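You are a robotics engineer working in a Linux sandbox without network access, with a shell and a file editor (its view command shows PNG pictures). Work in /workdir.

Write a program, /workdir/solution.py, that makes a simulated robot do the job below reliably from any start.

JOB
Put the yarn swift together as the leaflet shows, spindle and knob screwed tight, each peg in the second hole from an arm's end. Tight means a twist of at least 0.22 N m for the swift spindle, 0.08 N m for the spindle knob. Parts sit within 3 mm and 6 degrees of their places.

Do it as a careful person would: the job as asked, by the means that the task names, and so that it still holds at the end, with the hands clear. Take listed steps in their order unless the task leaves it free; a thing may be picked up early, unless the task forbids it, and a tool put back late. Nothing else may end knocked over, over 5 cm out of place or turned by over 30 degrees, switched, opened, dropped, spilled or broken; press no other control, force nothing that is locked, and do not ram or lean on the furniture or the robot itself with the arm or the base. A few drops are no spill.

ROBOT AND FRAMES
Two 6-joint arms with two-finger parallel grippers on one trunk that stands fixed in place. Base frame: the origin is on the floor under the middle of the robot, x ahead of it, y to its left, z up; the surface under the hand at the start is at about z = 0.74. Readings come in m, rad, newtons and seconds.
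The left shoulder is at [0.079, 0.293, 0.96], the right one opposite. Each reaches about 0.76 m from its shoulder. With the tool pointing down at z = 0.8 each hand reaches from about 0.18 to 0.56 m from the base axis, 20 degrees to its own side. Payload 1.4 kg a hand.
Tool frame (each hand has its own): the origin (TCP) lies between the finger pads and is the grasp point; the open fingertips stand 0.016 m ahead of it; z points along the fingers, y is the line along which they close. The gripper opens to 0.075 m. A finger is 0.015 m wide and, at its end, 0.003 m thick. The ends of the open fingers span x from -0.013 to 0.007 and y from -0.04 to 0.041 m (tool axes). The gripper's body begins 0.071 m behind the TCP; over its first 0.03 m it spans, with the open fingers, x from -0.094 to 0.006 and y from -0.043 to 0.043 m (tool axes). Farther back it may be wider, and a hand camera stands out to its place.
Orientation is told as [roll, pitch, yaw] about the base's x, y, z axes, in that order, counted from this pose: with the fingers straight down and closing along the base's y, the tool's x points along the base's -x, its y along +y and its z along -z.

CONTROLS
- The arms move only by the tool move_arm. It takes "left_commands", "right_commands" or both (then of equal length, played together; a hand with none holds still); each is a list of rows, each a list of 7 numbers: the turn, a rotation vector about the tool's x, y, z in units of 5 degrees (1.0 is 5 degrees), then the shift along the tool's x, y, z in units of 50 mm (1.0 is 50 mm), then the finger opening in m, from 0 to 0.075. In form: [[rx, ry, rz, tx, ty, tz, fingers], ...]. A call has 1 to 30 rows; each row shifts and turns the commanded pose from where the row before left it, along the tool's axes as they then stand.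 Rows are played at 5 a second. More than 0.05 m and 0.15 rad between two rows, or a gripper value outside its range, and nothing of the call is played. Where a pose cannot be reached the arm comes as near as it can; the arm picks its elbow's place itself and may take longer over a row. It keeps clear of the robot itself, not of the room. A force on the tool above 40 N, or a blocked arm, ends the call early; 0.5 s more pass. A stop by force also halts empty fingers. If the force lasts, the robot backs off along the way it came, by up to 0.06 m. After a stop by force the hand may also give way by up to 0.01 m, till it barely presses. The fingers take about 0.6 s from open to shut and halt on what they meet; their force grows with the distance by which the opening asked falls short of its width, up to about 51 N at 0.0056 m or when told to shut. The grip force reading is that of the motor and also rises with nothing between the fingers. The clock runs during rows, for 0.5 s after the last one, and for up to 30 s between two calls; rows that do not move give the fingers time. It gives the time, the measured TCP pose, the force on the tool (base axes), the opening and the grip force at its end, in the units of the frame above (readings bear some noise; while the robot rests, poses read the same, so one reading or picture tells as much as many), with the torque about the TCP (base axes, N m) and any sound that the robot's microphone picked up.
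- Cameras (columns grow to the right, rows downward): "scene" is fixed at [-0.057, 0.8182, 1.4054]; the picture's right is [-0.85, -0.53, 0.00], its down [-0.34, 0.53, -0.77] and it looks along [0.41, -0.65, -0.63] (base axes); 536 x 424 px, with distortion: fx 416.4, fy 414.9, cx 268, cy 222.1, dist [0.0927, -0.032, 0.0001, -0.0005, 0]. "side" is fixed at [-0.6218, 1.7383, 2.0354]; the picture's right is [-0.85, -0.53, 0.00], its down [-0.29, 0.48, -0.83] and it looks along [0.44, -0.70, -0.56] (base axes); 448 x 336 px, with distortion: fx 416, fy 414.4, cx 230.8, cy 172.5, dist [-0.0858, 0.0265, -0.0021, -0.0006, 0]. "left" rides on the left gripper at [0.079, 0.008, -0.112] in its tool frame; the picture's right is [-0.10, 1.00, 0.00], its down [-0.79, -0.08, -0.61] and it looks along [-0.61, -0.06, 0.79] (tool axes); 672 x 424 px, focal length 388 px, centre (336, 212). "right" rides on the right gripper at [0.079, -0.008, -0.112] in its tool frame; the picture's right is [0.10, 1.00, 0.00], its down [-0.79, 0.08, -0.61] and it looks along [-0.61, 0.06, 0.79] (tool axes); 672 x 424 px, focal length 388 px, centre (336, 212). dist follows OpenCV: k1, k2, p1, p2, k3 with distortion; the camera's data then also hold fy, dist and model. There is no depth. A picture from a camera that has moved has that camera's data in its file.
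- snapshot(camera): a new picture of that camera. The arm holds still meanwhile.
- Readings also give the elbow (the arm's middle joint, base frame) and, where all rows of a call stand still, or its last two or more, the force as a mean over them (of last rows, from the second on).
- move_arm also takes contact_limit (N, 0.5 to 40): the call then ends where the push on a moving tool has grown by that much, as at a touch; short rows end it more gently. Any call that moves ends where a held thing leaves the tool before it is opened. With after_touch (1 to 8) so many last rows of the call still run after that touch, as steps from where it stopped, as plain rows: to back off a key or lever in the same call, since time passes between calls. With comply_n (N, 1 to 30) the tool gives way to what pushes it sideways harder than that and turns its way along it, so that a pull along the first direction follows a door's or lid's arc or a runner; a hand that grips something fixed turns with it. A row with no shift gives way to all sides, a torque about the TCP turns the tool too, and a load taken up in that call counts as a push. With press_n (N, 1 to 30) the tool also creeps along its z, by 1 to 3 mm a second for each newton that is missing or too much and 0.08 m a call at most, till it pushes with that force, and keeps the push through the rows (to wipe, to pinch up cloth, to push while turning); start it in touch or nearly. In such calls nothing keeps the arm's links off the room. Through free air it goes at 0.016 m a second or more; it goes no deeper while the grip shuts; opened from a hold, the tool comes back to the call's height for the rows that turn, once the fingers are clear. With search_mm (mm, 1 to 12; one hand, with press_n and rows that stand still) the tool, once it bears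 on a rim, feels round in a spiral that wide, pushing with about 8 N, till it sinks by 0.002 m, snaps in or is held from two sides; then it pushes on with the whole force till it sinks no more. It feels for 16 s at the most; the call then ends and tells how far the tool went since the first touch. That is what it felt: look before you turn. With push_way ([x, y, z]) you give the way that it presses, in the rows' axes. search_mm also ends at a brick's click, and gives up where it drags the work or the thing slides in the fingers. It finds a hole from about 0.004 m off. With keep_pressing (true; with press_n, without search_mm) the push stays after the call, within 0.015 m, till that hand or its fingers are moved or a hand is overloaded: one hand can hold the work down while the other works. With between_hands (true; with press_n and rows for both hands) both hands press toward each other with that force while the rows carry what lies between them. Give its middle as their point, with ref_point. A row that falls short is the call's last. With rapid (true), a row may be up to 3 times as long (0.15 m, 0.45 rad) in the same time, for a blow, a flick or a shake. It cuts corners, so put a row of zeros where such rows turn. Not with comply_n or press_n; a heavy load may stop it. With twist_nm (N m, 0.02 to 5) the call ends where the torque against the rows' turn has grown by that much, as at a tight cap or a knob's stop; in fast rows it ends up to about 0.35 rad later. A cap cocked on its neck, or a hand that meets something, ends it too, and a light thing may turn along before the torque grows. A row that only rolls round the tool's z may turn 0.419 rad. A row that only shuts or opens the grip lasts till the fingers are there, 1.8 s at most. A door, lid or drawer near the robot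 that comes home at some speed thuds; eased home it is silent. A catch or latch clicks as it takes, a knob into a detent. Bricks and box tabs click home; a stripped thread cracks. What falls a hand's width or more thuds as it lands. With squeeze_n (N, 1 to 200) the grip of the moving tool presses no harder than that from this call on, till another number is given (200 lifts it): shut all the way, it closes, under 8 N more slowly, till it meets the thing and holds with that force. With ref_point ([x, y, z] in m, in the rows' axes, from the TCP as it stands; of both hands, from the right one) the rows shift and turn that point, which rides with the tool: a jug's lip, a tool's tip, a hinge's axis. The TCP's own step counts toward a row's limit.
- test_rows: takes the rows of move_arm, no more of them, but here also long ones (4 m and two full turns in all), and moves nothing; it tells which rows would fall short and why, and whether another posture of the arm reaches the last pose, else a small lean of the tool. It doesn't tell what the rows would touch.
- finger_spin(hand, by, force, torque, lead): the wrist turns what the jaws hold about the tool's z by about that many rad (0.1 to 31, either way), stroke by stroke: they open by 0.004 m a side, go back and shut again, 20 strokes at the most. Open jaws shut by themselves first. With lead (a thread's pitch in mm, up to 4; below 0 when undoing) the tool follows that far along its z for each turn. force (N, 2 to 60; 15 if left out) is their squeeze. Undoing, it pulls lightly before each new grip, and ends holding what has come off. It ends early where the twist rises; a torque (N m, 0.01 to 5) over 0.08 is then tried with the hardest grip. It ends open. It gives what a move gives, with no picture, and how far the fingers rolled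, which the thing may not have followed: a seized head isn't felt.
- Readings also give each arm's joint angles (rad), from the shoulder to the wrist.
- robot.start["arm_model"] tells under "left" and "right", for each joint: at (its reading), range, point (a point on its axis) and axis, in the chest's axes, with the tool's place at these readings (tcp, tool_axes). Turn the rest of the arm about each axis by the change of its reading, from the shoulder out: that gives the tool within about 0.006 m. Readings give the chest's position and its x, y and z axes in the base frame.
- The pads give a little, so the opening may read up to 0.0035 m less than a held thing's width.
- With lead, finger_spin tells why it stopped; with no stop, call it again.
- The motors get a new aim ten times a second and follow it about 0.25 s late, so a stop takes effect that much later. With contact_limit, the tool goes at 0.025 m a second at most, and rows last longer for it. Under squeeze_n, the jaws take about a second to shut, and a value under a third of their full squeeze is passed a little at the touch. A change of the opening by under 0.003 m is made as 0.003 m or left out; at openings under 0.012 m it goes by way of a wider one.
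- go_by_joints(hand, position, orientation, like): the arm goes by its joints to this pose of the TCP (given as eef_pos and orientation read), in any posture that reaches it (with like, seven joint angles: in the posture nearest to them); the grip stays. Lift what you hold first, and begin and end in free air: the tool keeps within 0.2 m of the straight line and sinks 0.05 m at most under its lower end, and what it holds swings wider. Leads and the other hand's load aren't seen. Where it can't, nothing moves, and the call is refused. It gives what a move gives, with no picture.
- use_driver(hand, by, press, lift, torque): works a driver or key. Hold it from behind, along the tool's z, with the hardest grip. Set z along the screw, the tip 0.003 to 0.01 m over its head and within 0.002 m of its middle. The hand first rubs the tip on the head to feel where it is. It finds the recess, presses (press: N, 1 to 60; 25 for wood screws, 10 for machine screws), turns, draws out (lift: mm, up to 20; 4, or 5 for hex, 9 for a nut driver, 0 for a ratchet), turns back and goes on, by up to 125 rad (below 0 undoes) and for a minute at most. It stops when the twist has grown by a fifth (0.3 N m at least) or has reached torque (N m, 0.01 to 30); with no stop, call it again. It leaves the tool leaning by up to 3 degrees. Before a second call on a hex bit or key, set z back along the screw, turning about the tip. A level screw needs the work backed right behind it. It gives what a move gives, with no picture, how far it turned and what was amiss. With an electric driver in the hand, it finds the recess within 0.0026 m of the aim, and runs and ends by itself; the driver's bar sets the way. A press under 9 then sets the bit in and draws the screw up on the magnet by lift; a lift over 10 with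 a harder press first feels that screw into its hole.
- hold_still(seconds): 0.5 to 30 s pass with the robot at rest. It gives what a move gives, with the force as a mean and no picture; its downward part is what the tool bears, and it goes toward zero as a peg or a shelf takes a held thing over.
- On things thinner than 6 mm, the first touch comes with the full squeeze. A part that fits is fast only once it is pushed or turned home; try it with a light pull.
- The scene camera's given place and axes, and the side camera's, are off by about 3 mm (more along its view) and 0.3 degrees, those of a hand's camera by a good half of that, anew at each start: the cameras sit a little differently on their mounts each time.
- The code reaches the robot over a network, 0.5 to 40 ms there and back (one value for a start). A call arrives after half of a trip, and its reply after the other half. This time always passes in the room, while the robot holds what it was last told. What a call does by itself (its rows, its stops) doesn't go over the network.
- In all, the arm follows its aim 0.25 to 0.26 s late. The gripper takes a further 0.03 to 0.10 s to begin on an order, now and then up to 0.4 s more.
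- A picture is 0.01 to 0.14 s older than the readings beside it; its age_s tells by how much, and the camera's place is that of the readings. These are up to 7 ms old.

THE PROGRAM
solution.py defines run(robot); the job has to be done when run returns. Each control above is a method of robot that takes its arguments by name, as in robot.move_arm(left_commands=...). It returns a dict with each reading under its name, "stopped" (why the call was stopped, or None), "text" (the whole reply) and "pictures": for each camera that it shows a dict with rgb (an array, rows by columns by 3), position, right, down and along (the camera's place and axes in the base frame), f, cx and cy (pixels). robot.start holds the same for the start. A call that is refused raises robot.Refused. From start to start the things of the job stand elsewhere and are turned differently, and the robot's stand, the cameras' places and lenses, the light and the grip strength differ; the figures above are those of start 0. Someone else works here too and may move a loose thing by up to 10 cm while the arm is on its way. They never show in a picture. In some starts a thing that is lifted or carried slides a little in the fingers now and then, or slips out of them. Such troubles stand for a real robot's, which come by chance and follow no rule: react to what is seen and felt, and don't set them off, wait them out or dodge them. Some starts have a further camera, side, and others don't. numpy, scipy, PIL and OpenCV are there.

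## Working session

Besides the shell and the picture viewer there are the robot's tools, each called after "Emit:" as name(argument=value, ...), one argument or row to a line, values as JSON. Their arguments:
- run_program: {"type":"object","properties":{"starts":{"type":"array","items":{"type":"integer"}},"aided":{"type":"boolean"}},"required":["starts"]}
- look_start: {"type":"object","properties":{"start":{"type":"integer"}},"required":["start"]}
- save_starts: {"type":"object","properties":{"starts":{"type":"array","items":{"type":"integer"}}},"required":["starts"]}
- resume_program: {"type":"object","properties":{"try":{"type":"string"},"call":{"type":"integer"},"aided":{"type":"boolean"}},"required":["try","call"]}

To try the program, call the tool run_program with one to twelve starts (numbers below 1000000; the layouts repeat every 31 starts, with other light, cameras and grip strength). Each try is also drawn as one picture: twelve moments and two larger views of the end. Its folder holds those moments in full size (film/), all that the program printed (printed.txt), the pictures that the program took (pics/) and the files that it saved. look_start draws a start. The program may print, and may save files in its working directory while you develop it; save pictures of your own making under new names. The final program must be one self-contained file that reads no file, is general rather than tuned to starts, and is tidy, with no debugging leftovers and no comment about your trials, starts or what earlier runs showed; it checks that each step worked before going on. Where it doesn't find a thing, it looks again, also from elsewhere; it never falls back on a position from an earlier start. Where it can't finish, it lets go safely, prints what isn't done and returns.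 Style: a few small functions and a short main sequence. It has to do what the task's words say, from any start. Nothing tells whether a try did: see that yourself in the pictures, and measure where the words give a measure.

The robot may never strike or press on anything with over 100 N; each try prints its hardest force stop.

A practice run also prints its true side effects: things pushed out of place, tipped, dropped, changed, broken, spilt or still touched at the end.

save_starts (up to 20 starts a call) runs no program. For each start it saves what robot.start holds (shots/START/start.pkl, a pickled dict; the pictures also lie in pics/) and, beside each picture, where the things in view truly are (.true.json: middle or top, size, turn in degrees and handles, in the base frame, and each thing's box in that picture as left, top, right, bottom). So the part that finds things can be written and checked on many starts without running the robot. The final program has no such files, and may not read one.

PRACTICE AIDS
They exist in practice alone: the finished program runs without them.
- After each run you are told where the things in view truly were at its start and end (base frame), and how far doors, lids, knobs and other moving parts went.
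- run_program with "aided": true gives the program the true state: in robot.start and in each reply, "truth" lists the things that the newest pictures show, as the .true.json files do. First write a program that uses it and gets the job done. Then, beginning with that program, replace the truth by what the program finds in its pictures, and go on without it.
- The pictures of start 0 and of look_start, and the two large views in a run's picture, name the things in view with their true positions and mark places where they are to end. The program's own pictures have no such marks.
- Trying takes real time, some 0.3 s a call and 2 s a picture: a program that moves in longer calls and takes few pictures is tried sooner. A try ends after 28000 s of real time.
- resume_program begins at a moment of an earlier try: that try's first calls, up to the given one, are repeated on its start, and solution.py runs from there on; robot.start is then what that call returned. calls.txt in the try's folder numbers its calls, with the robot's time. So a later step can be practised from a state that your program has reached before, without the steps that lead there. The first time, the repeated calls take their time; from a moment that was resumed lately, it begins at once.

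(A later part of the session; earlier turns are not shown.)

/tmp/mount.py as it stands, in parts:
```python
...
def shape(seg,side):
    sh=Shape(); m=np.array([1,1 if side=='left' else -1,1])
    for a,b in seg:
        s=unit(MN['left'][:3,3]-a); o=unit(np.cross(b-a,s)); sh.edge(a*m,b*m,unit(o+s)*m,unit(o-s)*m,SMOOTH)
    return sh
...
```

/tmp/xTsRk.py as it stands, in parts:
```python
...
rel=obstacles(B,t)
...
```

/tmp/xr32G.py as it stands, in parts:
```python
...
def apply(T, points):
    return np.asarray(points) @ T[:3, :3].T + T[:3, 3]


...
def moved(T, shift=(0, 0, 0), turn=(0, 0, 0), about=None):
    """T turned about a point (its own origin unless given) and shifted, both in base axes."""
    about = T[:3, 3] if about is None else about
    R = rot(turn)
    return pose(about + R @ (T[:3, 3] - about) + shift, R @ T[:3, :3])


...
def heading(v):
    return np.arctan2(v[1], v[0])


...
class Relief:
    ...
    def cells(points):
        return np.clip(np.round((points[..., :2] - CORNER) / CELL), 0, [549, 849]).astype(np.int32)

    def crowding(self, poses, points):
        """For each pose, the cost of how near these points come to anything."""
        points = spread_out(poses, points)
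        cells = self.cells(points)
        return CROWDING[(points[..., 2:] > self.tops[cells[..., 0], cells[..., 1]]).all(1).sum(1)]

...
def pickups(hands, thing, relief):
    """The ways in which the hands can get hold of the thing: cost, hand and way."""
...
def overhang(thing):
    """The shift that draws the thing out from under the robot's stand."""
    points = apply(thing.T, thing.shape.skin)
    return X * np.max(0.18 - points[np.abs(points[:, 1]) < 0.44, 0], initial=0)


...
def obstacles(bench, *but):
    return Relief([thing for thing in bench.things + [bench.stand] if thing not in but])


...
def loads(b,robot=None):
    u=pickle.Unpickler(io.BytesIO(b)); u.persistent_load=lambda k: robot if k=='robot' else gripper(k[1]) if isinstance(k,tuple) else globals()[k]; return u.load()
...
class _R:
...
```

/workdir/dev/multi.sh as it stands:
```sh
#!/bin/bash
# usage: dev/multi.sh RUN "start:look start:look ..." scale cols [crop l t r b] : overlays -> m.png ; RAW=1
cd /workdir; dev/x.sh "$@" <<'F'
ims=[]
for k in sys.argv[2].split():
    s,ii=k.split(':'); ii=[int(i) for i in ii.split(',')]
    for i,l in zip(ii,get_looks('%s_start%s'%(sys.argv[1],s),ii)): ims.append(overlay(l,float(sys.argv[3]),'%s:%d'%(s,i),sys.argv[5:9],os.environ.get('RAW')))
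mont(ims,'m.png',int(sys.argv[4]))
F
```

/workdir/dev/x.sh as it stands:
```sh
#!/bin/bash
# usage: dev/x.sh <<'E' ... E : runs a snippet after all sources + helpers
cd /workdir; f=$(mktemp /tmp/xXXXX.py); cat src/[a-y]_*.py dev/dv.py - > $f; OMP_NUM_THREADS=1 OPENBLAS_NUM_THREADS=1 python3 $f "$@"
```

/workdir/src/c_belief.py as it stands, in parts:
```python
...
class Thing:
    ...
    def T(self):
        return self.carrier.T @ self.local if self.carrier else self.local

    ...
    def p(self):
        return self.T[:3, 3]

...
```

Emit:
run_program(
  starts=[1140,1141,1142,1143,1144,1145,1146,1147,1148,1150,1151,1153],
  aided=true,
)

```text
start 1140: the program ran to its end; ended at 451 s after 318 calls; force stops 0; side effects: none; picture: runs/053_start1140/film.png
truly, at the start (base frame, m): lower swift foot middle [0.559, 0.291, 0.752], turned -167.0 degrees; upper swift foot middle [0.572, 0.561, 0.752], turned -84.0 degrees; bearing ring middle [0.542, 0.201, 0.745], turned -166.0 degrees; swift arm middle [0.324, 0.41, 0.748], turned -103.0 degrees; swift arm middle [0.368, -0.064, 0.748], turned -84.0 degrees; yarn peg middle [0.468, -0.076, 0.805], turned -81.0 degrees; yarn peg middle [0.524, -0.067, 0.805], turned -81.0 degrees; yarn peg middle [0.477, -0.13, 0.805], turned -81.0 degrees; yarn peg middle [0.532, -0.122, 0.805], turned -81.0 degrees; swift spindle middle [0.638, 0.163, 0.757], turned -44.0 degrees; spindle knob middle [0.564, 0.137, 0.751], turned 171.0 degrees; red t-shirt middle [0.495, -0.619, 0.742], its own corners (two of the hem, then the upper outer ends) [[0.278, -0.487, 0.742], [0.304, -0.787, 0.743], [0.616, -0.84, 0.743], [0.576, -0.381, 0.743]], the middle of its top edge [0.674, -0.604, 0.742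], 100% lying open; peg block middle [0.494, -0.057, 0.755], turned -81.0 degrees
truly, at the end (base frame, m): lower swift foot middle [0.399, 0.23, 0.752], turned -149.0 degrees; upper swift foot middle [0.399, 0.23, 0.752], turned 121.0 degrees; bearing ring middle [0.399, 0.23, 0.801], turned 54.0 degrees; swift arm middle [0.399, 0.23, 0.814], turned 120.0 degrees; swift arm middle [0.399, 0.23, 0.814], turned 30.0 degrees; yarn peg middle [0.468, -0.076, 0.805], turned -81.0 degrees; yarn peg middle [0.524, -0.067, 0.805], turned -81.0 degrees; yarn peg middle [0.477, -0.13, 0.805], turned -81.0 degrees; yarn peg middle [0.532, -0.122, 0.805], turned -81.0 degrees; swift spindle middle [0.399, 0.23, 0.789], turned 87.0 degrees; spindle knob middle [0.575, 0.145, 0.751], turned 179.0 degrees; red t-shirt middle [0.495, -0.619, 0.742], its own corners (two of the hem, then the upper outer ends) [[0.278, -0.487, 0.742], [0.304, -0.787, 0.743], [0.616, -0.84, 0.743], [0.576, -0.381, 0.743]], the middle of its top edge [0.674, -0.604, 0.742], 100% lying open
dev drop; trying again
The yarn swift is together.

start 1141: the program ran to its end; ended at 659 s after 392 calls; force stops 0; side effects: none; picture: runs/053_start1141/film.png
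truly, at the start (base frame, m): lower swift foot middle [0.202, 0.008, 0.752], turned -83.0 degrees; upper swift foot middle [0.523, 0.368, 0.752], turned 76.0 degrees; bearing ring middle [0.398, 0.149, 0.745], turned -106.0 degrees; swift arm middle [0.294, 0.328, 0.748], turned -87.0 degrees; swift arm middle [0.327, -0.143, 0.748], turned -88.0 degrees; yarn peg middle [0.485, -0.206, 0.805], turned -121.0 degrees; yarn peg middle [0.533, -0.235, 0.805], turned -121.0 degrees; yarn peg middle [0.457, -0.253, 0.805], turned -121.0 degrees; yarn peg middle [0.505, -0.282, 0.805], turned -121.0 degrees; swift spindle middle [0.653, -0.253, 0.758], turned 64.0 degrees; spindle knob middle [0.464, 0.044, 0.751], turned 56.0 degrees; peg block middle [0.517, -0.207, 0.755], turned -121.0 degrees
truly, at the end (base frame, m): lower swift foot middle [0.384, 0.154, 0.752], turned -92.0 degrees; upper swift foot middle [0.384, 0.154, 0.752], turned -1.0 degrees; bearing ring middle [0.384, 0.154, 0.801], turned 159.0 degrees; swift arm middle [0.384, 0.154, 0.814], turned 178.0 degrees; swift arm middle [0.369, 0.065, 0.807], turned -87.0 degrees; yarn peg middle [0.485, -0.206, 0.805], turned -121.0 degrees; yarn peg middle [0.533, -0.235, 0.805], turned -121.0 degrees; yarn peg middle [0.457, -0.253, 0.805], turned -121.0 degrees; yarn peg middle [0.505, -0.282, 0.805], turned -121.0 degrees; swift spindle middle [0.384, 0.154, 0.789], turned -6.0 degrees; spindle knob middle [0.464, 0.044, 0.751], turned 56.0 degrees; peg block middle [0.517, -0.207, 0.755], turned -121.0 degrees
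the ring is not where it was; trying again
dev drop; trying again
dev: not found

start 1142: the program ran to its end; ended at 542 s after 408 calls; force stops 0; side effects: none; picture: runs/053_start1142/film.png
truly, at the start (base frame, m): lower swift foot middle [0.456, 0.285, 0.752], turned 24.0 degrees; upper swift foot middle [0.413, 0.61, 0.752], turned -120.0 degrees; bearing ring middle [0.416, 0.433, 0.745], turned 80.0 degrees; swift arm middle [0.237, 0.549, 0.748], turned -79.0 degrees; swift arm middle [0.253, 0.017, 0.748], turned -87.0 degrees; yarn peg middle [0.378, 0.016, 0.805], turned -75.0 degrees; yarn peg middle [0.432, 0.03, 0.805], turned -75.0 degrees; yarn peg middle [0.392, -0.037, 0.805], turned -75.0 degrees; yarn peg middle [0.446, -0.023, 0.805], turned -75.0 degrees; swift spindle middle [0.443, 0.148, 0.757], turned 164.0 degrees; spindle knob middle [0.528, 0.114, 0.751], turned 81.0 degrees; red t-shirt middle [0.395, -0.569, 0.742], its own corners (two of the hem, then the upper outer ends) [[0.178, -0.437, 0.742], [0.204, -0.737, 0.743], [0.516, -0.79, 0.743], [0.476, -0.331, 0.743]], the middle of its top edge [0.574, -0.554, 0.742], 100% lying open; peg block middle [0.401, 0.038, 0.755], turned -75.0 degrees; leaflet middle [0.717, 0.263, 0.873], turned -92.0 degrees
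truly, at the end (base frame, m): lower swift foot middle [0.442, 0.299, 0.752], turned 59.0 degrees; upper swift foot middle [0.442, 0.299, 0.752], turned 150.0 degrees; bearing ring middle [0.442, 0.299, 0.801], turned -84.0 degrees; swift arm middle [0.442, 0.299, 0.814], turned 146.0 degrees; swift arm middle [0.433, 0.158, 0.772], turned 5.0 degrees; yarn peg middle [0.378, 0.016, 0.805], turned -75.0 degrees; yarn peg middle [0.432, 0.03, 0.805], turned -75.0 degrees; yarn peg middle [0.392, -0.037, 0.805], turned -75.0 degrees; yarn peg middle [0.446, -0.023, 0.805], turned -75.0 degrees; swift spindle middle [0.442, 0.299, 0.789], turned 102.0 degrees; spindle knob middle [0.528, 0.114, 0.751], turned 81.0 degrees; red t-shirt middle [0.395, -0.569, 0.742], its own corners (two of the hem, then the upper outer ends) [[0.178, -0.437, 0.742], [0.204, -0.737, 0.743], [0.516, -0.79, 0.743], [0.476, -0.331, 0.743]], the middle of its top edge [0.574, -0.554, 0.742], 100% lying open
dev drop; trying again
the upper arm can't be brought to its place; trying again
the upper arm can't be brought to its place; trying again
the upper arm can't be brought to its place; trying again
the upper arm can't be brought to its place; trying again
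the upper arm can't be brought to its place; trying again
the upper arm can't be brought to its place; trying again
the upper arm can't be brought to its place; trying again
the upper arm can't be brought to its place; trying again
Not done: putting the upper arm on

start 1143: the program ran to its end; ended at 414 s after 313 calls; force stops 0; side effects: none; picture: runs/053_start1143/film.png
truly, at the start (base frame, m): lower swift foot middle [0.416, 0.189, 0.752], turned 174.0 degrees; upper swift foot middle [0.582, 0.361, 0.752], turned 48.0 degrees; bearing ring middle [0.291, 0.08, 0.745], turned -165.0 degrees; swift arm middle [0.374, 0.464, 0.748], turned -72.0 degrees; swift arm middle [0.367, -0.074, 0.748], turned -96.0 degrees; yarn peg middle [0.45, -0.169, 0.805], turned -92.0 degrees; yarn peg middle [0.506, -0.172, 0.805], turned -92.0 degrees; yarn peg middle [0.448, -0.224, 0.805], turned -92.0 degrees; yarn peg middle [0.504, -0.227, 0.805], turned -92.0 degrees; swift spindle middle [0.548, -0.044, 0.757], turned 179.0 degrees; spindle knob middle [0.514, 0.081, 0.751], turned 112.0 degrees; red t-shirt middle [0.495, -0.67, 0.742], its own corners (two of the hem, then the upper outer ends) [[0.277, -0.537, 0.742], [0.304, -0.837, 0.743], [0.616, -0.89, 0.743], [0.575, -0.431, 0.743]], the middle of its top edge [0.674, -0.654, 0.742], 100% lying open; peg block middle [0.479, -0.156, 0.755], turned -92.0 degrees
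truly, at the end (base frame, m): lower swift foot middle [0.388, 0.272, 0.752], turned -123.0 degrees; upper swift foot middle [0.388, 0.272, 0.752], turned -32.0 degrees; bearing ring middle [0.388, 0.272, 0.801], turned -129.0 degrees; swift arm middle [0.388, 0.272, 0.814], turned 147.0 degrees; swift arm middle [0.388, 0.272, 0.814], turned 58.0 degrees; yarn peg middle [0.45, -0.17, 0.805], turned -93.0 degrees; yarn peg middle [0.506, -0.173, 0.805], turned -93.0 degrees; yarn peg middle [0.447, -0.225, 0.805], turned -93.0 degrees; yarn peg middle [0.503, -0.228, 0.805], turned -93.0 degrees; swift spindle middle [0.388, 0.272, 0.789], turned 18.0 degrees; spindle knob middle [0.514, 0.081, 0.751], turned 112.0 degrees; red t-shirt middle [0.495, -0.67, 0.742], its own corners (two of the hem, then the upper outer ends) [[0.277, -0.537, 0.742], [0.304, -0.837, 0.743], [0.616, -0.89, 0.743], [0.575, -0.431, 0.743]], the middle of its top edge [0.674, -0.654, 0.742], 100% lying open
the upper foot is not where it was; trying again
dev drop; trying again
The yarn swift is together.

start 1144: the program ran to its end; ended at 547 s after 337 calls; force stops 0; side effects: none; picture: runs/053_start1144/film.png
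truly, at the start (base frame, m): lower swift foot middle [0.303, 0.288, 0.752], turned -87.0 degrees; upper swift foot middle [0.531, 0.366, 0.752], turned -130.0 degrees; bearing ring middle [0.552, 0.204, 0.745], turned 65.0 degrees; swift arm middle [0.373, 0.401, 0.748], turned -91.0 degrees; swift arm middle [0.347, -0.125, 0.748], turned -76.0 degrees; yarn peg middle [0.458, -0.1, 0.805], turned -87.0 degrees; yarn peg middle [0.514, -0.097, 0.805], turned -87.0 degrees; yarn peg middle [0.461, -0.155, 0.805], turned -87.0 degrees; yarn peg middle [0.517, -0.152, 0.805], turned -87.0 degrees; swift spindle middle [0.603, -0.075, 0.757], turned 88.0 degrees; spindle knob middle [0.6, 0.074, 0.751], turned 174.0 degrees; red t-shirt middle [0.495, -0.72, 0.742], its own corners (two of the hem, then the upper outer ends) [[0.277, -0.587, 0.742], [0.304, -0.887, 0.743], [0.616, -0.94, 0.743], [0.575, -0.481, 0.743]], the middle of its top edge [0.674, -0.704, 0.742], 100% lying open; peg block middle [0.485, -0.083, 0.755], turned -87.0 degrees
truly, at the end (base frame, m): lower swift foot middle [0.39, 0.22, 0.752], turned -64.0 degrees; upper swift foot middle [0.39, 0.22, 0.752], turned -154.0 degrees; bearing ring middle [0.39, 0.22, 0.801], turned -13.0 degrees; swift arm middle [0.39, 0.22, 0.815], turned -154.0 degrees; swift arm middle [0.358, 0.192, 0.821], turned -62.0 degrees; yarn peg middle [0.458, -0.1, 0.805], turned -87.0 degrees; yarn peg middle [0.514, -0.097, 0.805], turned -87.0 degrees; yarn peg middle [0.461, -0.155, 0.805], turned -87.0 degrees; yarn peg middle [0.517, -0.152, 0.805], turned -87.0 degrees; swift spindle middle [0.39, 0.22, 0.789], turned -108.0 degrees; spindle knob middle [0.6, 0.074, 0.751], turned 174.0 degrees; peg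 block middle [0.485, -0.083, 0.755], turned -87.0 degrees; leaflet middle [0.778, 0.038, 0.873], turned -86.0 degrees
dev drop; trying again
dev: not found

start 1145: the program ran to its end; ended at 456 s after 320 calls; force stops 0; side effects: none; picture: runs/053_start1145/film.png
truly, at the start (base frame, m): lower swift foot middle [0.407, 0.189, 0.752], turned 92.0 degrees; upper swift foot middle [0.6, 0.354, 0.752], turned -96.0 degrees; bearing ring middle [0.486, 0.014, 0.745], turned -28.0 degrees; swift arm middle [0.316, 0.379, 0.748], turned -97.0 degrees; swift arm middle [0.315, -0.115, 0.748], turned -94.0 degrees; yarn peg middle [0.488, -0.209, 0.805], turned -76.0 degrees; yarn peg middle [0.542, -0.196, 0.805], turned -76.0 degrees; yarn peg middle [0.501, -0.262, 0.805], turned -76.0 degrees; yarn peg middle [0.556, -0.249, 0.805], turned -76.0 degrees; swift spindle middle [0.591, -0.002, 0.757], turned -18.0 degrees; spindle knob middle [0.555, 0.155, 0.751], turned 57.0 degrees; red t-shirt middle [0.445, -0.72, 0.742], its own corners (two of the hem, then the upper outer ends) [[0.227, -0.587, 0.742], [0.254, -0.887, 0.743], [0.566, -0.94, 0.743], [0.525, -0.481, 0.743]], the middle of its top edge [0.624, -0.704, 0.742], 100% lying open; peg block middle [0.512, -0.188, 0.755], turned -76.0 degrees
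truly, at the end (base frame, m): lower swift foot middle [0.385, 0.19, 0.752], turned -150.0 degrees; upper swift foot middle [0.385, 0.19, 0.752], turned 121.0 degrees; bearing ring middle [0.385, 0.19, 0.801], turned -72.0 degrees; swift arm middle [0.385, 0.19, 0.814], turned 121.0 degrees; swift arm middle [0.385, 0.19, 0.814], turned 31.0 degrees; yarn peg middle [0.49, -0.21, 0.805], turned -79.0 degrees; yarn peg middle [0.545, -0.199, 0.805], turned -79.0 degrees; yarn peg middle [0.501, -0.264, 0.805], turned -79.0 degrees; yarn peg middle [0.556, -0.253, 0.805], turned -79.0 degrees; swift spindle middle [0.385, 0.19, 0.789], turned 57.0 degrees; spindle knob middle [0.555, 0.155, 0.751], turned 57.0 degrees; red t-shirt middle [0.445, -0.72, 0.742], its own corners (two of the hem, then the upper outer ends) [[0.227, -0.587, 0.742], [0.254, -0.887, 0.743], [0.566, -0.94, 0.743], [0.525, -0.481, 0.743]], the middle of its top edge [0.624, -0.704, 0.742], 100% lying open
dev drop; trying again
The yarn swift is together.

start 1146: the program ran to its end; ended at 473 s after 349 calls; force stops 0; side effects: none; picture: runs/053_start1146/film.png
truly, at the start (base frame, m): lower swift foot middle [0.47, 0.232, 0.752], turned 4.0 degrees; upper swift foot middle [0.482, 0.44, 0.752], turned -85.0 degrees; bearing ring middle [0.561, 0.485, 0.745], turned 19.0 degrees; swift arm middle [0.366, 0.494, 0.748], turned -84.0 degrees; swift arm middle [0.299, -0.021, 0.748], turned -96.0 degrees; yarn peg middle [0.497, -0.1, 0.805], turned -115.0 degrees; yarn peg middle [0.548, -0.124, 0.805], turned -115.0 degrees; yarn peg middle [0.473, -0.15, 0.805], turned -115.0 degrees; yarn peg middle [0.524, -0.174, 0.805], turned -115.0 degrees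; swift spindle middle [0.642, 0.108, 0.757], turned -16.0 degrees; spindle knob middle [0.505, 0.093, 0.751], turned 174.0 degrees; red t-shirt middle [0.495, -0.62, 0.742], its own corners (two of the hem, then the upper outer ends) [[0.277, -0.487, 0.742], [0.304, -0.787, 0.743], [0.616, -0.84, 0.743], [0.575, -0.381, 0.743]], the middle of its top edge [0.674, -0.604, 0.742], 100% lying open; peg block middle [0.529, -0.099, 0.755], turned -115.0 degrees
truly, at the end (base frame, m): lower swift foot middle [0.443, 0.195, 0.752], turned -16.0 degrees; upper swift foot middle [0.443, 0.195, 0.752], turned -106.0 degrees; bearing ring middle [0.443, 0.195, 0.801], turned -67.0 degrees; swift arm middle [0.443, 0.195, 0.814], turned -106.0 degrees; swift arm middle [0.443, 0.194, 0.814], turned -16.0 degrees; yarn peg middle [0.497, -0.1, 0.805], turned -115.0 degrees; yarn peg middle [0.548, -0.124, 0.805], turned -115.0 degrees; yarn peg middle [0.473, -0.15, 0.805], turned -115.0 degrees; yarn peg middle [0.524, -0.174, 0.805], turned -115.0 degrees; swift spindle middle [0.443, 0.195, 0.789], turned 100.0 degrees; spindle knob middle [0.286, 0.596, 0.752], turned 29.0 degrees; red t-shirt middle [0.495, -0.62, 0.742], its own corners (two of the hem, then the upper outer ends) [[0.277, -0.487, 0.742], [0.304, -0.787, 0.743], [0.616, -0.84, 0.743], [0.575, -0.381, 0.743]], the middle of its top edge [0.674, -0.604, 0.742], 100% lying open
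the left arm was stopped: stopped in row 6 (left hand): the held thing left the tool; the commanded pose is now the measured one; trying again
dev drop; trying again
The yarn swift is together.

start 1147: the program ran to its end; ended at 449 s after 325 calls; force stops 0; side effects: none; picture: runs/053_start1147/film.png
truly, at the start (base frame, m): lower swift foot middle [0.457, 0.128, 0.752], turned -178.0 degrees; upper swift foot middle [0.398, 0.408, 0.752], turned 114.0 degrees; bearing ring middle [0.365, 0.224, 0.745], turned 70.0 degrees; swift arm middle [0.223, 0.357, 0.748], turned 88.0 degrees; swift arm middle [0.238, -0.128, 0.748], turned -103.0 degrees; yarn peg middle [0.376, -0.072, 0.805], turned -92.0 degrees; yarn peg middle [0.432, -0.074, 0.805], turned -92.0 degrees; yarn peg middle [0.374, -0.127, 0.805], turned -92.0 degrees; yarn peg middle [0.429, -0.129, 0.805], turned -92.0 degrees; swift spindle middle [0.435, -0.005, 0.795], turned -92.0 degrees; spindle knob middle [0.522, 0.011, 0.751], turned -37.0 degrees; peg block middle [0.404, -0.058, 0.755], turned -92.0 degrees
truly, at the end (base frame, m): lower swift foot middle [0.408, 0.198, 0.752], turned -180.0 degrees; upper swift foot middle [0.408, 0.198, 0.752], turned 91.0 degrees; bearing ring middle [0.408, 0.197, 0.801], turned -34.0 degrees; swift arm middle [0.408, 0.198, 0.814], turned -43.0 degrees; swift arm middle [0.408, 0.198, 0.814], turned 47.0 degrees; yarn peg middle [0.371, -0.069, 0.805], turned -86.0 degrees; yarn peg middle [0.398, -0.111, 0.778], turned -32.0 degrees; yarn peg middle [0.374, -0.124, 0.805], turned -87.0 degrees; yarn peg middle [0.43, -0.121, 0.805], turned -87.0 degrees; swift spindle middle [0.408, 0.198, 0.789], turned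 -61.0 degrees; spindle knob middle [0.522, 0.011, 0.751], turned -37.0 degrees; red t-shirt middle [0.395, -0.72, 0.742], its own corners (two of the hem, then the upper outer ends) [[0.177, -0.587, 0.742], [0.204, -0.887, 0.743], [0.516, -0.94, 0.743], [0.475, -0.481, 0.743]], the middle of its top edge [0.574, -0.704, 0.742], 100% lying open
dev drop; trying again
the upper arm can't be brought to its place; trying again
The yarn swift is together.

start 1148: the program ran to its end; ended at 554 s after 340 calls; force stops 0; side effects: none; picture: runs/053_start1148/film.png
truly, at the start (base frame, m): lower swift foot middle [0.4, 0.068, 0.752], turned -93.0 degrees; upper swift foot middle [0.505, 0.306, 0.752], turned -74.0 degrees; bearing ring middle [0.403, -0.183, 0.745], turned 141.0 degrees; swift arm middle [0.291, 0.282, 0.748], turned 104.0 degrees; swift arm middle [0.282, -0.192, 0.748], turned -83.0 degrees; yarn peg middle [0.541, -0.192, 0.805], turned -114.0 degrees; yarn peg middle [0.592, -0.214, 0.805], turned -114.0 degrees; yarn peg middle [0.519, -0.242, 0.805], turned -114.0 degrees; yarn peg middle [0.57, -0.265, 0.805], turned -114.0 degrees; swift spindle middle [0.556, 0.043, 0.757], turned 18.0 degrees; spindle knob middle [0.587, -0.043, 0.751], turned -170.0 degrees; red t-shirt middle [0.445, -0.77, 0.742], its own corners (two of the hem, then the upper outer ends) [[0.227, -0.637, 0.742], [0.254, -0.937, 0.743], [0.566, -0.99, 0.743], [0.525, -0.531, 0.743]], the middle of its top edge [0.624, -0.754, 0.742], 100% lying open
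truly, at the end (base frame, m): lower swift foot middle [0.409, 0.134, 0.752], turned -6.0 degrees; upper swift foot middle [0.409, 0.134, 0.752], turned -95.0 degrees; bearing ring middle [0.409, 0.134, 0.801], turned 107.0 degrees; swift arm middle [0.409, 0.134, 0.815], turned 85.0 degrees; swift arm middle [0.394, 0.105, 0.822], turned -7.0 degrees; yarn peg middle [0.541, -0.192, 0.805], turned -114.0 degrees; yarn peg middle [0.592, -0.214, 0.805], turned -114.0 degrees; yarn peg middle [0.519, -0.242, 0.805], turned -114.0 degrees; yarn peg middle [0.57, -0.265, 0.805], turned -114.0 degrees; swift spindle middle [0.409, 0.134, 0.789], turned -132.0 degrees; spindle knob middle [0.587, -0.043, 0.751], turned -170.0 degrees; peg block middle [0.573, -0.189, 0.755], turned -114.0 degrees; leaflet middle [0.78, 0.057, 0.873], turned -90.0 degrees
dev drop; trying again
dev: not found

start 1150: the program ran to its end; ended at 387 s after 290 calls; force stops 0; side effects: none; picture: runs/053_start1150/film.png
truly, at the start (base frame, m): lower swift foot middle [0.455, 0.13, 0.752], turned 0.0 degrees; upper swift foot middle [0.491, 0.3, 0.752], turned -151.0 degrees; bearing ring middle [0.473, -0.021, 0.745], turned 69.0 degrees; swift arm middle [0.289, 0.375, 0.748], turned -85.0 degrees; swift arm middle [0.265, -0.064, 0.748], turned -91.0 degrees; yarn peg middle [0.439, -0.213, 0.805], turned -101.0 degrees; yarn peg middle [0.494, -0.224, 0.805], turned -101.0 degrees; yarn peg middle [0.428, -0.267, 0.805], turned -101.0 degrees; yarn peg middle [0.483, -0.278, 0.805], turned -101.0 degrees; swift spindle middle [0.611, 0.053, 0.757], turned 131.0 degrees; spindle knob middle [0.571, -0.054, 0.751], turned -144.0 degrees; red t-shirt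 middle [0.445, -0.72, 0.742], its own corners (two of the hem, then the upper outer ends) [[0.227, -0.587, 0.742], [0.254, -0.887, 0.743], [0.566, -0.94, 0.743], [0.525, -0.481, 0.743]], the middle of its top edge [0.624, -0.704, 0.742], 100% lying open; peg block middle [0.469, -0.203, 0.755], turned -101.0 degrees
truly, at the end (base frame, m): lower swift foot middle [0.446, 0.19, 0.752], turned 30.0 degrees; upper swift foot middle [0.446, 0.19, 0.752], turned 121.0 degrees; bearing ring middle [0.446, 0.19, 0.801], turned 24.0 degrees; swift arm middle [0.446, 0.19, 0.814], turned -58.0 degrees; swift arm middle [0.446, 0.19, 0.814], turned 32.0 degrees; yarn peg middle [0.439, -0.213, 0.805], turned -101.0 degrees; yarn peg middle [0.494, -0.224, 0.805], turned -101.0 degrees; yarn peg middle [0.428, -0.267, 0.805], turned -101.0 degrees; yarn peg middle [0.483, -0.278, 0.805], turned -101.0 degrees; swift spindle middle [0.446, 0.19, 0.789], turned -110.0 degrees; spindle knob middle [0.571, -0.054, 0.751], turned -144.0 degrees; red t-shirt middle [0.445, -0.72, 0.742], its own corners (two of the hem, then the upper outer ends) [[0.227, -0.587, 0.742], [0.254, -0.887, 0.743], [0.566, -0.94, 0.743], [0.525, -0.481, 0.743]], the middle of its top edge [0.624, -0.704, 0.742], 100% lying open
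dev drop; trying again
The yarn swift is together.

start 1151: the program ran to its end; ended at 420 s after 313 calls; force stops 0; side effects: none; picture: runs/053_start1151/film.png
truly, at the start (base frame, m): lower swift foot middle [0.528, 0.171, 0.752], turned 28.0 degrees; upper swift foot middle [0.522, 0.358, 0.752], turned -4.0 degrees; bearing ring middle [0.658, -0.151, 0.745], turned -104.0 degrees; swift arm middle [0.284, 0.308, 0.748], turned -85.0 degrees; swift arm middle [0.32, -0.138, 0.748], turned -82.0 degrees; yarn peg middle [0.463, -0.199, 0.805], turned -87.0 degrees; yarn peg middle [0.519, -0.196, 0.805], turned -87.0 degrees; yarn peg middle [0.466, -0.254, 0.805], turned -87.0 degrees; yarn peg middle [0.522, -0.251, 0.805], turned -87.0 degrees; swift spindle middle [0.55, -0.071, 0.757], turned 166.0 degrees; spindle knob middle [0.499, 0.009, 0.751], turned 29.0 degrees; peg block middle [0.491, -0.182, 0.755], turned -87.0 degrees; red t-shirt middle [0.445, -0.72, 0.742], its own corners (two of the hem, then the upper outer ends) [[0.227, -0.587, 0.742], [0.254, -0.887, 0.743], [0.566, -0.94, 0.743], [0.525, -0.481, 0.743]], the middle of its top edge [0.624, -0.704, 0.742], 100% lying open
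truly, at the end (base frame, m): lower swift foot middle [0.463, 0.189, 0.752], turned 44.0 degrees; upper swift foot middle [0.463, 0.189, 0.752], turned -45.0 degrees; bearing ring middle [0.462, 0.189, 0.801], turned -98.0 degrees; swift arm middle [0.463, 0.189, 0.814], turned -45.0 degrees; swift arm middle [0.463, 0.189, 0.814], turned 45.0 degrees; yarn peg middle [0.462, -0.2, 0.805], turned -86.0 degrees; yarn peg middle [0.518, -0.197, 0.805], turned -86.0 degrees; yarn peg middle [0.466, -0.255, 0.805], turned -86.0 degrees; yarn peg middle [0.522, -0.252, 0.805], turned -86.0 degrees; swift spindle middle [0.463, 0.189, 0.789], turned 62.0 degrees; spindle knob middle [0.499, 0.008, 0.752], turned 29.0 degrees; red t-shirt middle [0.445, -0.72, 0.742], its own corners (two of the hem, then the upper outer ends) [[0.227, -0.587, 0.742], [0.254, -0.887, 0.743], [0.566, -0.94, 0.743], [0.525, -0.481, 0.743]], the middle of its top edge [0.624, -0.704, 0.742], 100% lying open
dev drop; trying again
The yarn swift is together.

start 1153: the program ran to its end; ended at 591 s after 353 calls; force stops 0; side effects: none; picture: runs/053_start1153/film.png
truly, at the start (base frame, m): lower swift foot middle [0.506, 0.175, 0.752], turned -1.0 degrees; upper swift foot middle [0.502, 0.45, 0.752], turned 135.0 degrees; bearing ring middle [0.238, 0.278, 0.745], turned -24.0 degrees; swift arm middle [0.327, 0.327, 0.748], turned -88.0 degrees; swift arm middle [0.269, -0.122, 0.748], turned -89.0 degrees; yarn peg middle [0.497, -0.222, 0.805], turned -63.0 degrees; yarn peg middle [0.547, -0.197, 0.805], turned -63.0 degrees; yarn peg middle [0.522, -0.271, 0.805], turned -63.0 degrees; yarn peg middle [0.572, -0.246, 0.805], turned -63.0 degrees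; swift spindle middle [0.495, -0.077, 0.757], turned -12.0 degrees; spindle knob middle [0.544, -0.025, 0.751], turned 13.0 degrees; red t-shirt middle [0.445, -0.72, 0.742], its own corners (two of the hem, then the upper outer ends) [[0.227, -0.587, 0.742], [0.254, -0.887, 0.743], [0.566, -0.94, 0.743], [0.525, -0.481, 0.743]], the middle of its top edge [0.624, -0.704, 0.742], 100% lying open; peg block middle [0.515, -0.196, 0.755], turned -63.0 degrees; leaflet middle [0.763, 0.152, 0.873], turned -90.0 degrees
truly, at the end (base frame, m): lower swift foot middle [0.401, 0.104, 0.752], turned -16.0 degrees; upper swift foot middle [0.402, 0.104, 0.752], turned 74.0 degrees; bearing ring middle [0.401, 0.104, 0.801], turned 172.0 degrees; swift arm middle [0.401, 0.103, 0.815], turned -106.0 degrees; swift arm middle [0.372, 0.041, 0.818], turned -27.0 degrees; yarn peg middle [0.497, -0.222, 0.805], turned -63.0 degrees; yarn peg middle [0.547, -0.197, 0.805], turned -63.0 degrees; yarn peg middle [0.522, -0.271, 0.805], turned -63.0 degrees; yarn peg middle [0.572, -0.246, 0.805], turned -63.0 degrees; swift spindle middle [0.401, 0.104, 0.789], turned 173.0 degrees; spindle knob middle [0.544, -0.025, 0.751], turned 13.0 degrees; red t-shirt middle [0.445, -0.72, 0.742], its own corners (two of the hem, then the upper outer ends) [[0.227, -0.587, 0.742], [0.254, -0.887, 0.743], [0.566, -0.94, 0.743], [0.525, -0.481, 0.743]], the middle of its top edge [0.624, -0.704, 0.742], 100% lying open
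dev drop; trying again
dev: not found
```

```bash
cd /workdir; cp bak/solution_052.py solution.py; for s in 1141 1142 1144 1148 1153; do echo == $s; grep -A14 ">> DROP" runs/053_start$s/log.txt | grep -v "^   #" | cut -c1-190 | head -8; done; sed -n '/^def pickups/,/^def route/p' src/h_plan.py
```

```text
== 1141
>> DROP upper arm 12 16 [0.36 0.11 0.86] spindle [0.37 0.15 0.79]
TROUBLE mount dev drop
== checkpoint trouble_337 call 337 t 523
 look 98 left Larm(0,1,-1|0.7) Ufoot Lfoot! spindle! ring. block knob peg. Lfoot! spindle!
 look 99 left Larm(-1,-1,0|0.2) Ufoot Lfoot spindle! ring. knob block spindle!
 look 100 left Lfoot Larm Ufoot spindle. ring.
== 1142
>> DROP upper arm 15 21 [0.43 0.22 0.92] spindle [0.44 0.29 0.79]
TROUBLE mount dev drop
== checkpoint trouble_292 call 292 t 379
 look 84 left Larm(0,-0,-1|2.1) Ufoot Lfoot block knob spindle peg ring.
      cand upper arm True 0.98 111 [0.43, 0.151, 0.767] [-3.7  4.4]
      cand upper arm True 0.95 111 [0.427, 0.151, 0.772] [-7.5  1.1]
   found upper arm [0.427, 0.151, 0.772] 
PLAN upper arm inf None None
== 1144
>> DROP upper arm 15 18 [0.35 0.2  0.85] spindle [0.38 0.22 0.79]
TROUBLE mount dev drop
== checkpoint trouble_281 call 281 t 393
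 look 78 left Larm(1,1,1|4.4) Ufoot(-1,-0,-1|1.0) Lfoot spindle block ring. peg.
 look 79 left Larm(-0,-1,0|0.4) Ufoot Lfoot spindle block ring. knob peg. peg.
 look 80 left Larm Ufoot Lfoot! spindle. ring. Lfoot!
== 1148
>> DROP upper arm 13 16 [0.41 0.11 0.88] spindle [0.41 0.14 0.79]
TROUBLE mount dev drop
== checkpoint trouble_282 call 282 t 392
 look 77 left Larm(0,1,-1|2.7) Ufoot(-1,-1,-1|1.1) Lfoot spindle ring. block knob peg.
 look 78 left Larm(-1,-1,0|0.1) Lfoot Ufoot spindle ring. block! knob block!
 look 79 left Larm Ufoot Lfoot
== 1153
>> DROP upper arm 9 12 [0.38 0.05 0.85] spindle [0.4  0.1  0.79]
TROUBLE mount dev drop
== checkpoint trouble_292 call 292 t 420
 look 80 left Larm(1,-1,1|5.9) Ufoot(-2,-2,-1|1.2) Lfoot spindle! ring. block knob spindle!
 look 81 right Larm(-1,1,2|0.6) Lfoot! block Ufoot spindle! peg ring. peg knob. Lfoot! spindle!
 look 82 right Lfoot! Larm Ufoot. block(0,-1,1|0.2) knob. Lfoot!
def pickups(hands, thing, relief):
    """The ways in which the hands can get hold of the thing: cost, hand and way."""
    found = []
    for opening, group in itertools.groupby(sorted(ways_to_hold(thing), key=lambda way: way.opening), lambda way: way.opening):
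        ways = list(group)
        poses = np.array([grasp(thing, way) for way in ways])
        waits = np.array([before(T) for T in poses])
        for hand in hands:
            total = cost(hand, poses, relief, opening) + cost(hand, waits, relief, opening) / 3
            total += [dislike(thing, way) for way in ways]
            total += 0.15 * np.abs(hand.joints(waits) - hand.joints(hand.T)).max(1)
            for T in hand.mishaps:
                total += 3 * (np.linalg.norm((poses - T)[:, :3] * [1, 1, 1, 25], axis=(1, 2)) < 0.7)
            found += [(value, hand, way) for value, way in zip(total, ways) if np.isfinite(value)]
    return sorted(found, key=lambda option: option[0])


def overhang(thing):
    """The shift that draws the thing out from under the robot's stand."""
    points = apply(thing.T, thing.shape.skin)
    return X * np.max(0.18 - points[np.abs(points[:, 1]) < 0.44, 0], initial=0)


def near_stand(hand, T, opening):
    """The robot keeps its hands off its stand by their readings, wherever they truly are."""
    return 0 if T[0, 3] > 0.36 else 10 * min(STAND_RELIEF.crowding(hand.reading(T)[None], hand_skin(opening))[0], 1)


def plan_move(options, thing, goal, rise, relief):
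    """Of these pickups, the cheapest one that also takes the thing to the goal: cost, hand and way."""
    best, known = (np.inf, None, None), {}
    if relief.crowding(moved(thing.T, 0.04 * Z + overhang(thing))[None], thing.shape.skin) >= LAST_RESORT:
        return best
    for value, hand, way in options:
        if value >= best[0]:
            break
        key = (hand, way[1:4]) if not is_bar(thing) and not lies(thing) else (hand, way[:4])
        if key not in known:
            known[key] = delivery(hand, thing, inv(thing.T) @ grasp(thing, way._replace(lean=0)), goal, rise, relief).min()
        if value + known[key] < best[0]:
            total = value + known[key] + near_stand(hand, grasp(thing, way), way.opening)
            best = min(best, (total, hand, way), key=lambda plan: plan[0])
    return best


def within_reach(hand, read):
    """This reading, drawn towards the arm's base or away from it till the arm can get there."""
    out = unit((read[:3, 3] - shoulder(hand.sign)) * [1, 1, 0])
    for shift in sorted(np.arange(-0.25, 0.1, 0.01), key=abs):
        if slack(inverse(hand.sign, moved(read, out * shift))) > 0.04:
            return moved(read, out * shift)
    return clamped(hand.sign, read, 0.05)


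def crossing(hand, tops, bow):
    """Readings that lead from one pose to the other by the joints, which bow out by that much on the way."""
    qa, qb = inverse(hand.sign, np.array(tops))
    shares = np.linspace(0, 1, int(((np.abs(qb - qa) + 1.3 * np.abs(bow)) * [1.2, 1.2, 1, 1, 1, 1]).max() / 0.115) + 2)
    q = qa + np.outer(shares, qb - qa) + np.outer(np.sin(np.pi * shares), bow)
    return [forward(hand.sign, joints)[0] for joints in q] if slack(q).min() > 0.02 else []


def route(hand, goal, relief):
```

```bash
cd /workdir; sed -n '1,/^def pickups/p' src/h_plan.py; RAW=1 dev/multi.sh 053 "1141:99 1142:84 1144:79 1148:78 1153:81 1147:80" 0.7 3
```

```text
# ---------------------------------------------------------------- room to move, and ways to hold things

CELL, CORNER = 0.002, np.array([-0.1, -0.8])
MARGINS = (-0.004, 0.002, 0.005, 0.01, 0.02)
LAST_RESORT = 20.0
CROWDING = np.array([np.inf, LAST_RESORT, 2.0, 0.6, 0.15, 0.0])
JOINT_MARGINS = np.array([0.1, 0.1, 0.25, 0.06, 0.1, 0.12])


class Relief:
    """The height of the things on the table, cell by cell, grown by each of the margins."""

    def __init__(self, things):
        top = np.zeros((550, 850), np.float32)
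        pieces = [apply(thing.T, corners) for thing in things for _, corners in thing.shape.hulls]
        for corners in sorted(pieces, key=lambda corners: corners[:, 2].max()):
            cv2.fillConvexPoly(top, cv2.convexHull(self.cells(corners)[:, ::-1].copy()), corners[:, 2].max())
        discs = [cv2.getStructuringElement(cv2.MORPH_ELLIPSE, (2 * round(max(m, 0) / CELL) + 1,) * 2) for m in MARGINS]
        self.tops = np.dstack([np.maximum(cv2.dilate(top, disc) + m, TABLE - 0.001 + min(m, 0))
                               for m, disc in zip(MARGINS, discs)])

    @staticmethod
    def cells(points):
        return np.clip(np.round((points[..., :2] - CORNER) / CELL), 0, [549, 849]).astype(np.int32)

    def crowding(self, poses, points):
        """For each pose, the cost of how near these points come to anything."""
        points = spread_out(poses, points)
        cells = self.cells(points)
        return CROWDING[(points[..., 2:] > self.tops[cells[..., 0], cells[..., 1]]).all(1).sum(1)]

    def bears(self, T, points):
        """Whether there is something right under these points: the table or a thing."""
        return np.isinf(self.crowding(raised(T, -0.012)[None], points)[0])


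STAND_RELIEF = Relief([Thing("stand", STAND)])


def strain(hand, poses):
    """For each pose of the tool, the cost of how near the joints are to their ends."""
    q = hand.joints(poses)
    spare = np.minimum(q - LIMITS[:, 0], LIMITS[:, 1] - q) / JOINT_MARGINS
    least = spare.min(-1)
    return (1.5 / np.maximum(spare, 1) ** 2).sum(-1) + np.where(least > 1, 0, np.where(least > 0.4, LAST_RESORT, np.inf))


def hand_skin(opening):
    return gripper(round(opening * 500) * 2).skin


def cost(hand, poses, relief, opening):
    """For each pose of the tool, how awkward it is; infinite if it is out of reach or in something's way."""
    total = strain(hand, poses)
    reached = np.isfinite(total)
    total[reached] += relief.crowding(poses[reached], hand_skin(opening))
    return total


class Grip(NamedTuple):
    """How a kind of part is held."""
    width: float
    depth: float  # how far ahead of the TCP the fingers pinch it
    floor: float  # the fingertips stay above this z of the part
    pitch: float  # the lean of the hand that shows its fit best
    steep: float  # beyond this lean the camera shows its fit poorly
    aim: float = 0.0  # mm by which its hole lies farther ahead than the camera makes it seem
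    offsets: tuple = (0.0,)  # places along a bar
    necks: tuple = ()  # other places along its axis, with their widths


class Way(NamedTuple):
    """One way to hold a part: the hand faces by the yaw, leans forward by the pitch and sideways by the lean."""
    yaw: float
    pitch: float
    offset: float
    width: float
    lean: float = 0.0

    @property
    def opening(self):
        return self.width + (0.013 if self.lean else 0.02)


FOOT_GRIP = Grip(0.044, 0.004, -0.007, 0.25, 0.7, offsets=(0, 0.037, 0.05, -0.05, 0.075, -0.075))
ARM_GRIP = Grip(0.032, 0.008, -0.005, 0.25, 0.7, 0.8, (0, 0.031, 0.045, -0.045, 0.07, -0.07, 0.1, -0.1))
GRIPS = {"lower foot": FOOT_GRIP, "upper foot": FOOT_GRIP, "lower arm": ARM_GRIP, "upper arm": ARM_GRIP,
         "spindle": Grip(0.034, 0.003, -0.021, 0.15, 0.35, necks=((-0.012, 0.034), (0.027, 0.008), (-0.039, 0.008))),
         "ring": Grip(0.03, 0.011, -0.0035, 0.15, 0.55, -0.5),
         "knob": Grip(0.03, 0.006, -0.0075, 0.0, 0.7),
         "peg": Grip(0.0156, 0.002, 0.026, 0.3, 0.55, necks=((0.003, 0.012),))}
PITCHES = (-0.3, 0, 0.15, 0.3, 0.45, 0.6, 0.75, 0.9)
TURNS = np.arange(24) * np.pi / 12


def tool_at(yaw, pitch):
    return rot(Z * yaw) @ rot(-Y * pitch) @ DOWN


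def ways_to_hold(thing):
    """Every way to hold the thing as it lies or stands."""
    grip, product = GRIPS[thing.name], itertools.product

    def clear(way):
        return not thing.shape.contains(apply(inv(thing.T) @ grasp(thing, way), hand_skin(way.width + 0.006)))

    if is_bar(thing):
        return [Way(*way) for way in product((0, np.pi), PITCHES, grip.offsets, [grip.width], (0, -0.18, 0.18))]
    if lies(thing):
        ways = [Way(yaw, pitch, *neck) for yaw, pitch, neck in product((0, np.pi), np.arange(-0.9, 0.91, 0.1), grip.necks)]
        return [way._replace(lean=lean) for way in filter(clear, ways) for lean in (0, -0.2, 0.2, -0.4, 0.4)]
    ways = [Way(0, pitch, 0, grip.width) for pitch in PITCHES]
    if thing.name == "peg":
        ways += filter(clear, [Way(0, pitch, *grip.necks[0]) for pitch in PITCHES[-3:]])
    return [way._replace(yaw=yaw) for way in ways for yaw in TURNS]


def grasp(thing, way):
    """The pose of the tool for one of those ways."""
    grip, T, yaw = GRIPS[thing.name], thing.T, way.yaw
    depth = 0.009 if way.width < grip.width else grip.depth
    below = (0.016 - depth) * np.cos(way.pitch) + 0.007 * abs(np.sin(way.pitch))
    below += (0.015 if is_bar(thing) else way.opening / 2) * abs(way.lean)
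    yaw += heading(T[:3, 0]) if is_bar(thing) else heading(T[:3, 2]) if lies(thing) else 0
    along = np.cos(yaw) * X + np.sin(yaw) * Y
    if lies(thing) or way.width < grip.width:
        pinch = apply(T, Z * way.offset)
        pinch[2] = max(pinch[2], (T[2, 3] - 0.0078 if thing.name == "peg" and lies(thing) else TABLE) + 0.002 + below)
    else:
        pinch = apply(T, Z * (grip.floor + below)) + way.offset * unit(along - T[:3, 2] * (along @ T[:3, 2]))
    R = rot(along * way.lean) @ tool_at(yaw, way.pitch)
    return pose(pinch - R[:, 2] * depth, R)


def before(T):
    """Where the tool waits and looks before a grasp at T."""
    return raised(T @ pose(-0.025 * Z), 0.025)


def variants(thing, T):
    """The poses in which the thing looks the same as at T."""
    return np.array([T @ pose(R=rot(Z * turn)) for turn in ((0, np.pi) if is_bar(thing) else TURNS)])


def clockwise_runs(costs):
    """For each of the turns, how many that are not ruled out follow each other clockwise from it."""
    return np.array([np.argmin(np.r_[np.roll(costs[::-1] < LAST_RESORT, i + 1), False]) for i in range(len(costs))])


def blindness(thing, hold, camera):
    """The cost of a hold that puts the part's tenon at the picture's rim, or hides it behind the part."""
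    seen = inv(hold @ camera.local)
    tip = unit(apply(seen, Z * thing.shape.skin[:, 2].min()))
    return 50 * max(-tip[1] / tip[2] - 0.44, 0) + 25 * max(0.54 - np.arccos(abs(tip @ seen[:3, 2])), 0)


def delivery(hand, thing, hold, goal, rise, relief):
    """For each variant of the goal, the cost of setting the thing there from above. The hold is the tool in its frame."""
    poses = variants(thing, goal) @ hold
    above = poses + rise * np.outer([0, 0, 1, 0], [0, 0, 0, 1])
    pitch, grip = np.arctan2(-poses[:, 2, 0], -poses[:, 2, 2]), GRIPS[thing.name]
    total = strain(hand, above) / 2 + 1.5 * np.abs(pitch - grip.pitch) + 8 * np.abs(poses[:, 2, 1])
    if is_bar(thing) and rise > 0.03:
        total += 300 * max(abs(hold[0, 3]) - 0.048, 0)
    if goal[2, 3] > TABLE + 0.05 and thing.name == "peg":
        total += blindness(thing, hold, hand.camera)
    if goal[2, 3] > TABLE + 0.02:
        total += 5 * np.maximum(pitch - grip.steep, 0) + 25 * np.maximum(0.85 - hand.joints(poses)[:, 2], 0)
    reached = np.isfinite(total)
    total[reached] += cost(hand, poses[reached], relief, grip.width + 0.012)
    if thing.name == "knob" and goal[2, 3] > TABLE + 0.05:
        total += 0.5 * np.maximum(14 - clockwise_runs(total), 0)
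    return total


def dislike(thing, way):
    if is_bar(thing):
        return 15 * abs(way.offset) + (way.offset < 0) + 15 * abs(way.lean)
    return 4 * abs(way.lean) + 2 * (way.width < 0.01)


def pickups(hands, thing, relief):
```

View /workdir/m.png

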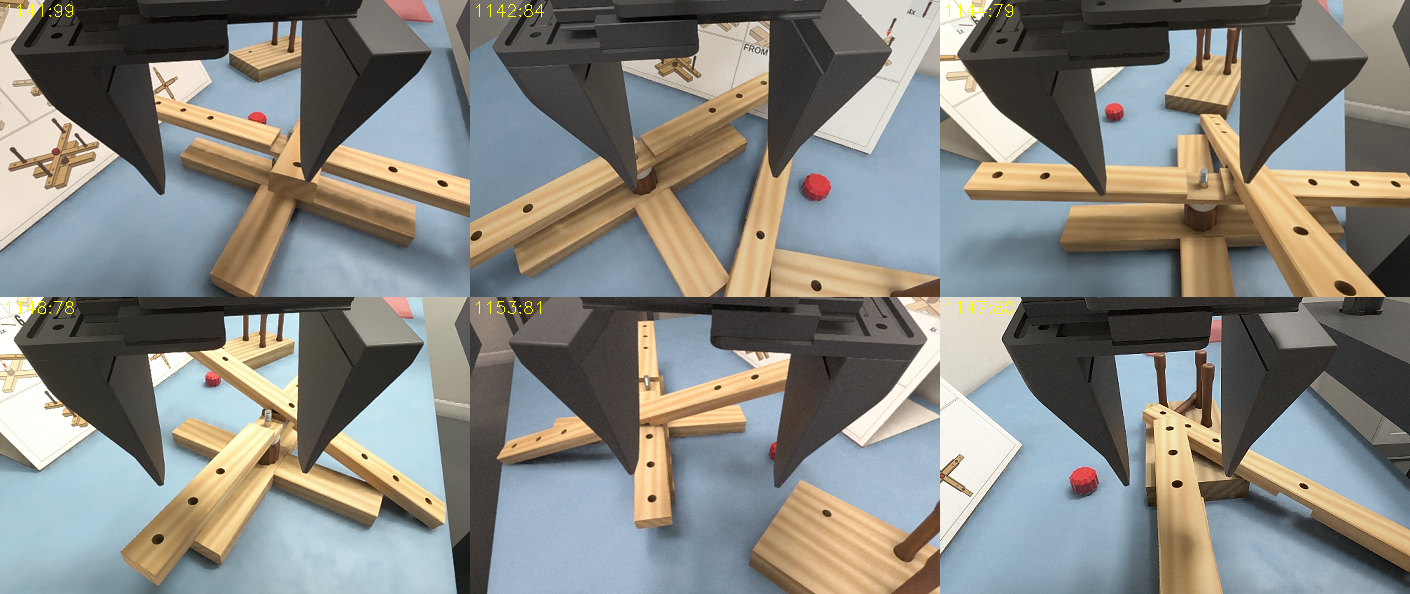

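```bash
cd /workdir; grep -A400 ">> DROP" runs/053_start1142/log.txt | grep "PLAN\|>> turn\|TROUB\|found" | cut -c1-150 | head -14; ls runs/053_start1142/cp_tr*; dev/x.sh <<'E'
P=lambda *a:None
import glob
fs=sorted(glob.glob('runs/053_start1142/cp_trouble*'))
for f in fs[1:4]:
    B,n,_=loads(open(f,'rb').read(),_R())
    t=B.parts['upper arm']; rel=obstacles(B,t)
    o=pickups(B.hands,t,rel)
    print(f[-8:],t.p.round(3),np.degrees(t.T[2,:2]).round(1),round(np.degrees(heading(B.parts['lower arm'].T[:3,0]))),len(o),[round(v[0],1) for v in o[:3]],overhang(t),[rel.crowding(moved(t.T,h*Z+overhang(t))[None],t.shape.skin)[0] for h in (0.02,0.04,0.06,0.08)])
    pts=apply(moved(t.T,0.04*Z),t.shape.skin); c=rel.cells(pts); bad=pts[:,2]<rel.tops[c[:,0],c[:,1],1]; print(pts[bad].round(3)[:4], rel.tops[c[:,0],c[:,1],1][bad][:4])
E
```

```text
TROUBLE mount dev drop
   found upper arm [0.427, 0.151, 0.772] 
PLAN upper arm inf None None
PLAN relay upper arm inf None
>> turn 0.8 0.8 lower arm left [3.14 0.45 0.07 0.03 0.  ]
TROUBLE mount the upper arm can't be brought to its place
PLAN upper arm inf None None
PLAN relay upper arm inf None
>> turn 0.8 0.8 lower arm left [3.14 0.45 0.07 0.03 0.  ]
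TROUBLE mount the upper arm can't be brought to its place
PLAN upper arm inf None None
PLAN relay upper arm inf None
>> turn 0.8 0.8 lower arm left [3.14 0.3  0.07 0.03 0.  ]
TROUBLE mount the upper arm can't be brought to its place
runs/053_start1142/cp_trouble_292.pkl
runs/053_start1142/cp_trouble_306.pkl
runs/053_start1142/cp_trouble_320.pkl
runs/053_start1142/cp_trouble_334.pkl
runs/053_start1142/cp_trouble_349.pkl
runs/053_start1142/cp_trouble_364.pkl
runs/053_start1142/cp_trouble_378.pkl
runs/053_start1142/cp_trouble_392.pkl
runs/053_start1142/cp_trouble_407.pkl
_306.pkl [0.43 0.15 0.77] [-7.5  1.1] -165 218 [np.float64(0.6), np.float64(0.7), np.float64(0.8)] [0. 0. 0.] [np.float64(inf), np.float64(20.0), np.float64(0.6), np.float64(0.15)]
[[0.63 0.15 0.79]
 [0.63 0.15 0.79]] [0.8 0.8]
_320.pkl [0.43 0.15 0.77] [-7.5  1.1] -120 68 [np.float64(0.7), np.float64(0.7), np.float64(0.8)] [0. 0. 0.] [np.float64(inf), np.float64(inf), np.float64(0.6), np.float64(0.15)]
[[0.32 0.13 0.82]
 [0.32 0.13 0.82]
 [0.34 0.13 0.82]
 [0.34 0.13 0.82]] [0.82 0.82 0.82 0.82]
_334.pkl [0.43 0.15 0.77] [-7.5  1.2] -75 118 [np.float64(2.7), np.float64(3.0), np.float64(3.0)] [0. 0. 0.] [np.float64(inf), np.float64(inf), np.float64(inf), np.float64(0.15)]
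[[0.46 0.14 0.8 ]
 [0.46 0.14 0.8 ]
 [0.46 0.14 0.81]
 [0.46 0.15 0.8 ]] [0.82 0.82 0.82 0.82]
```

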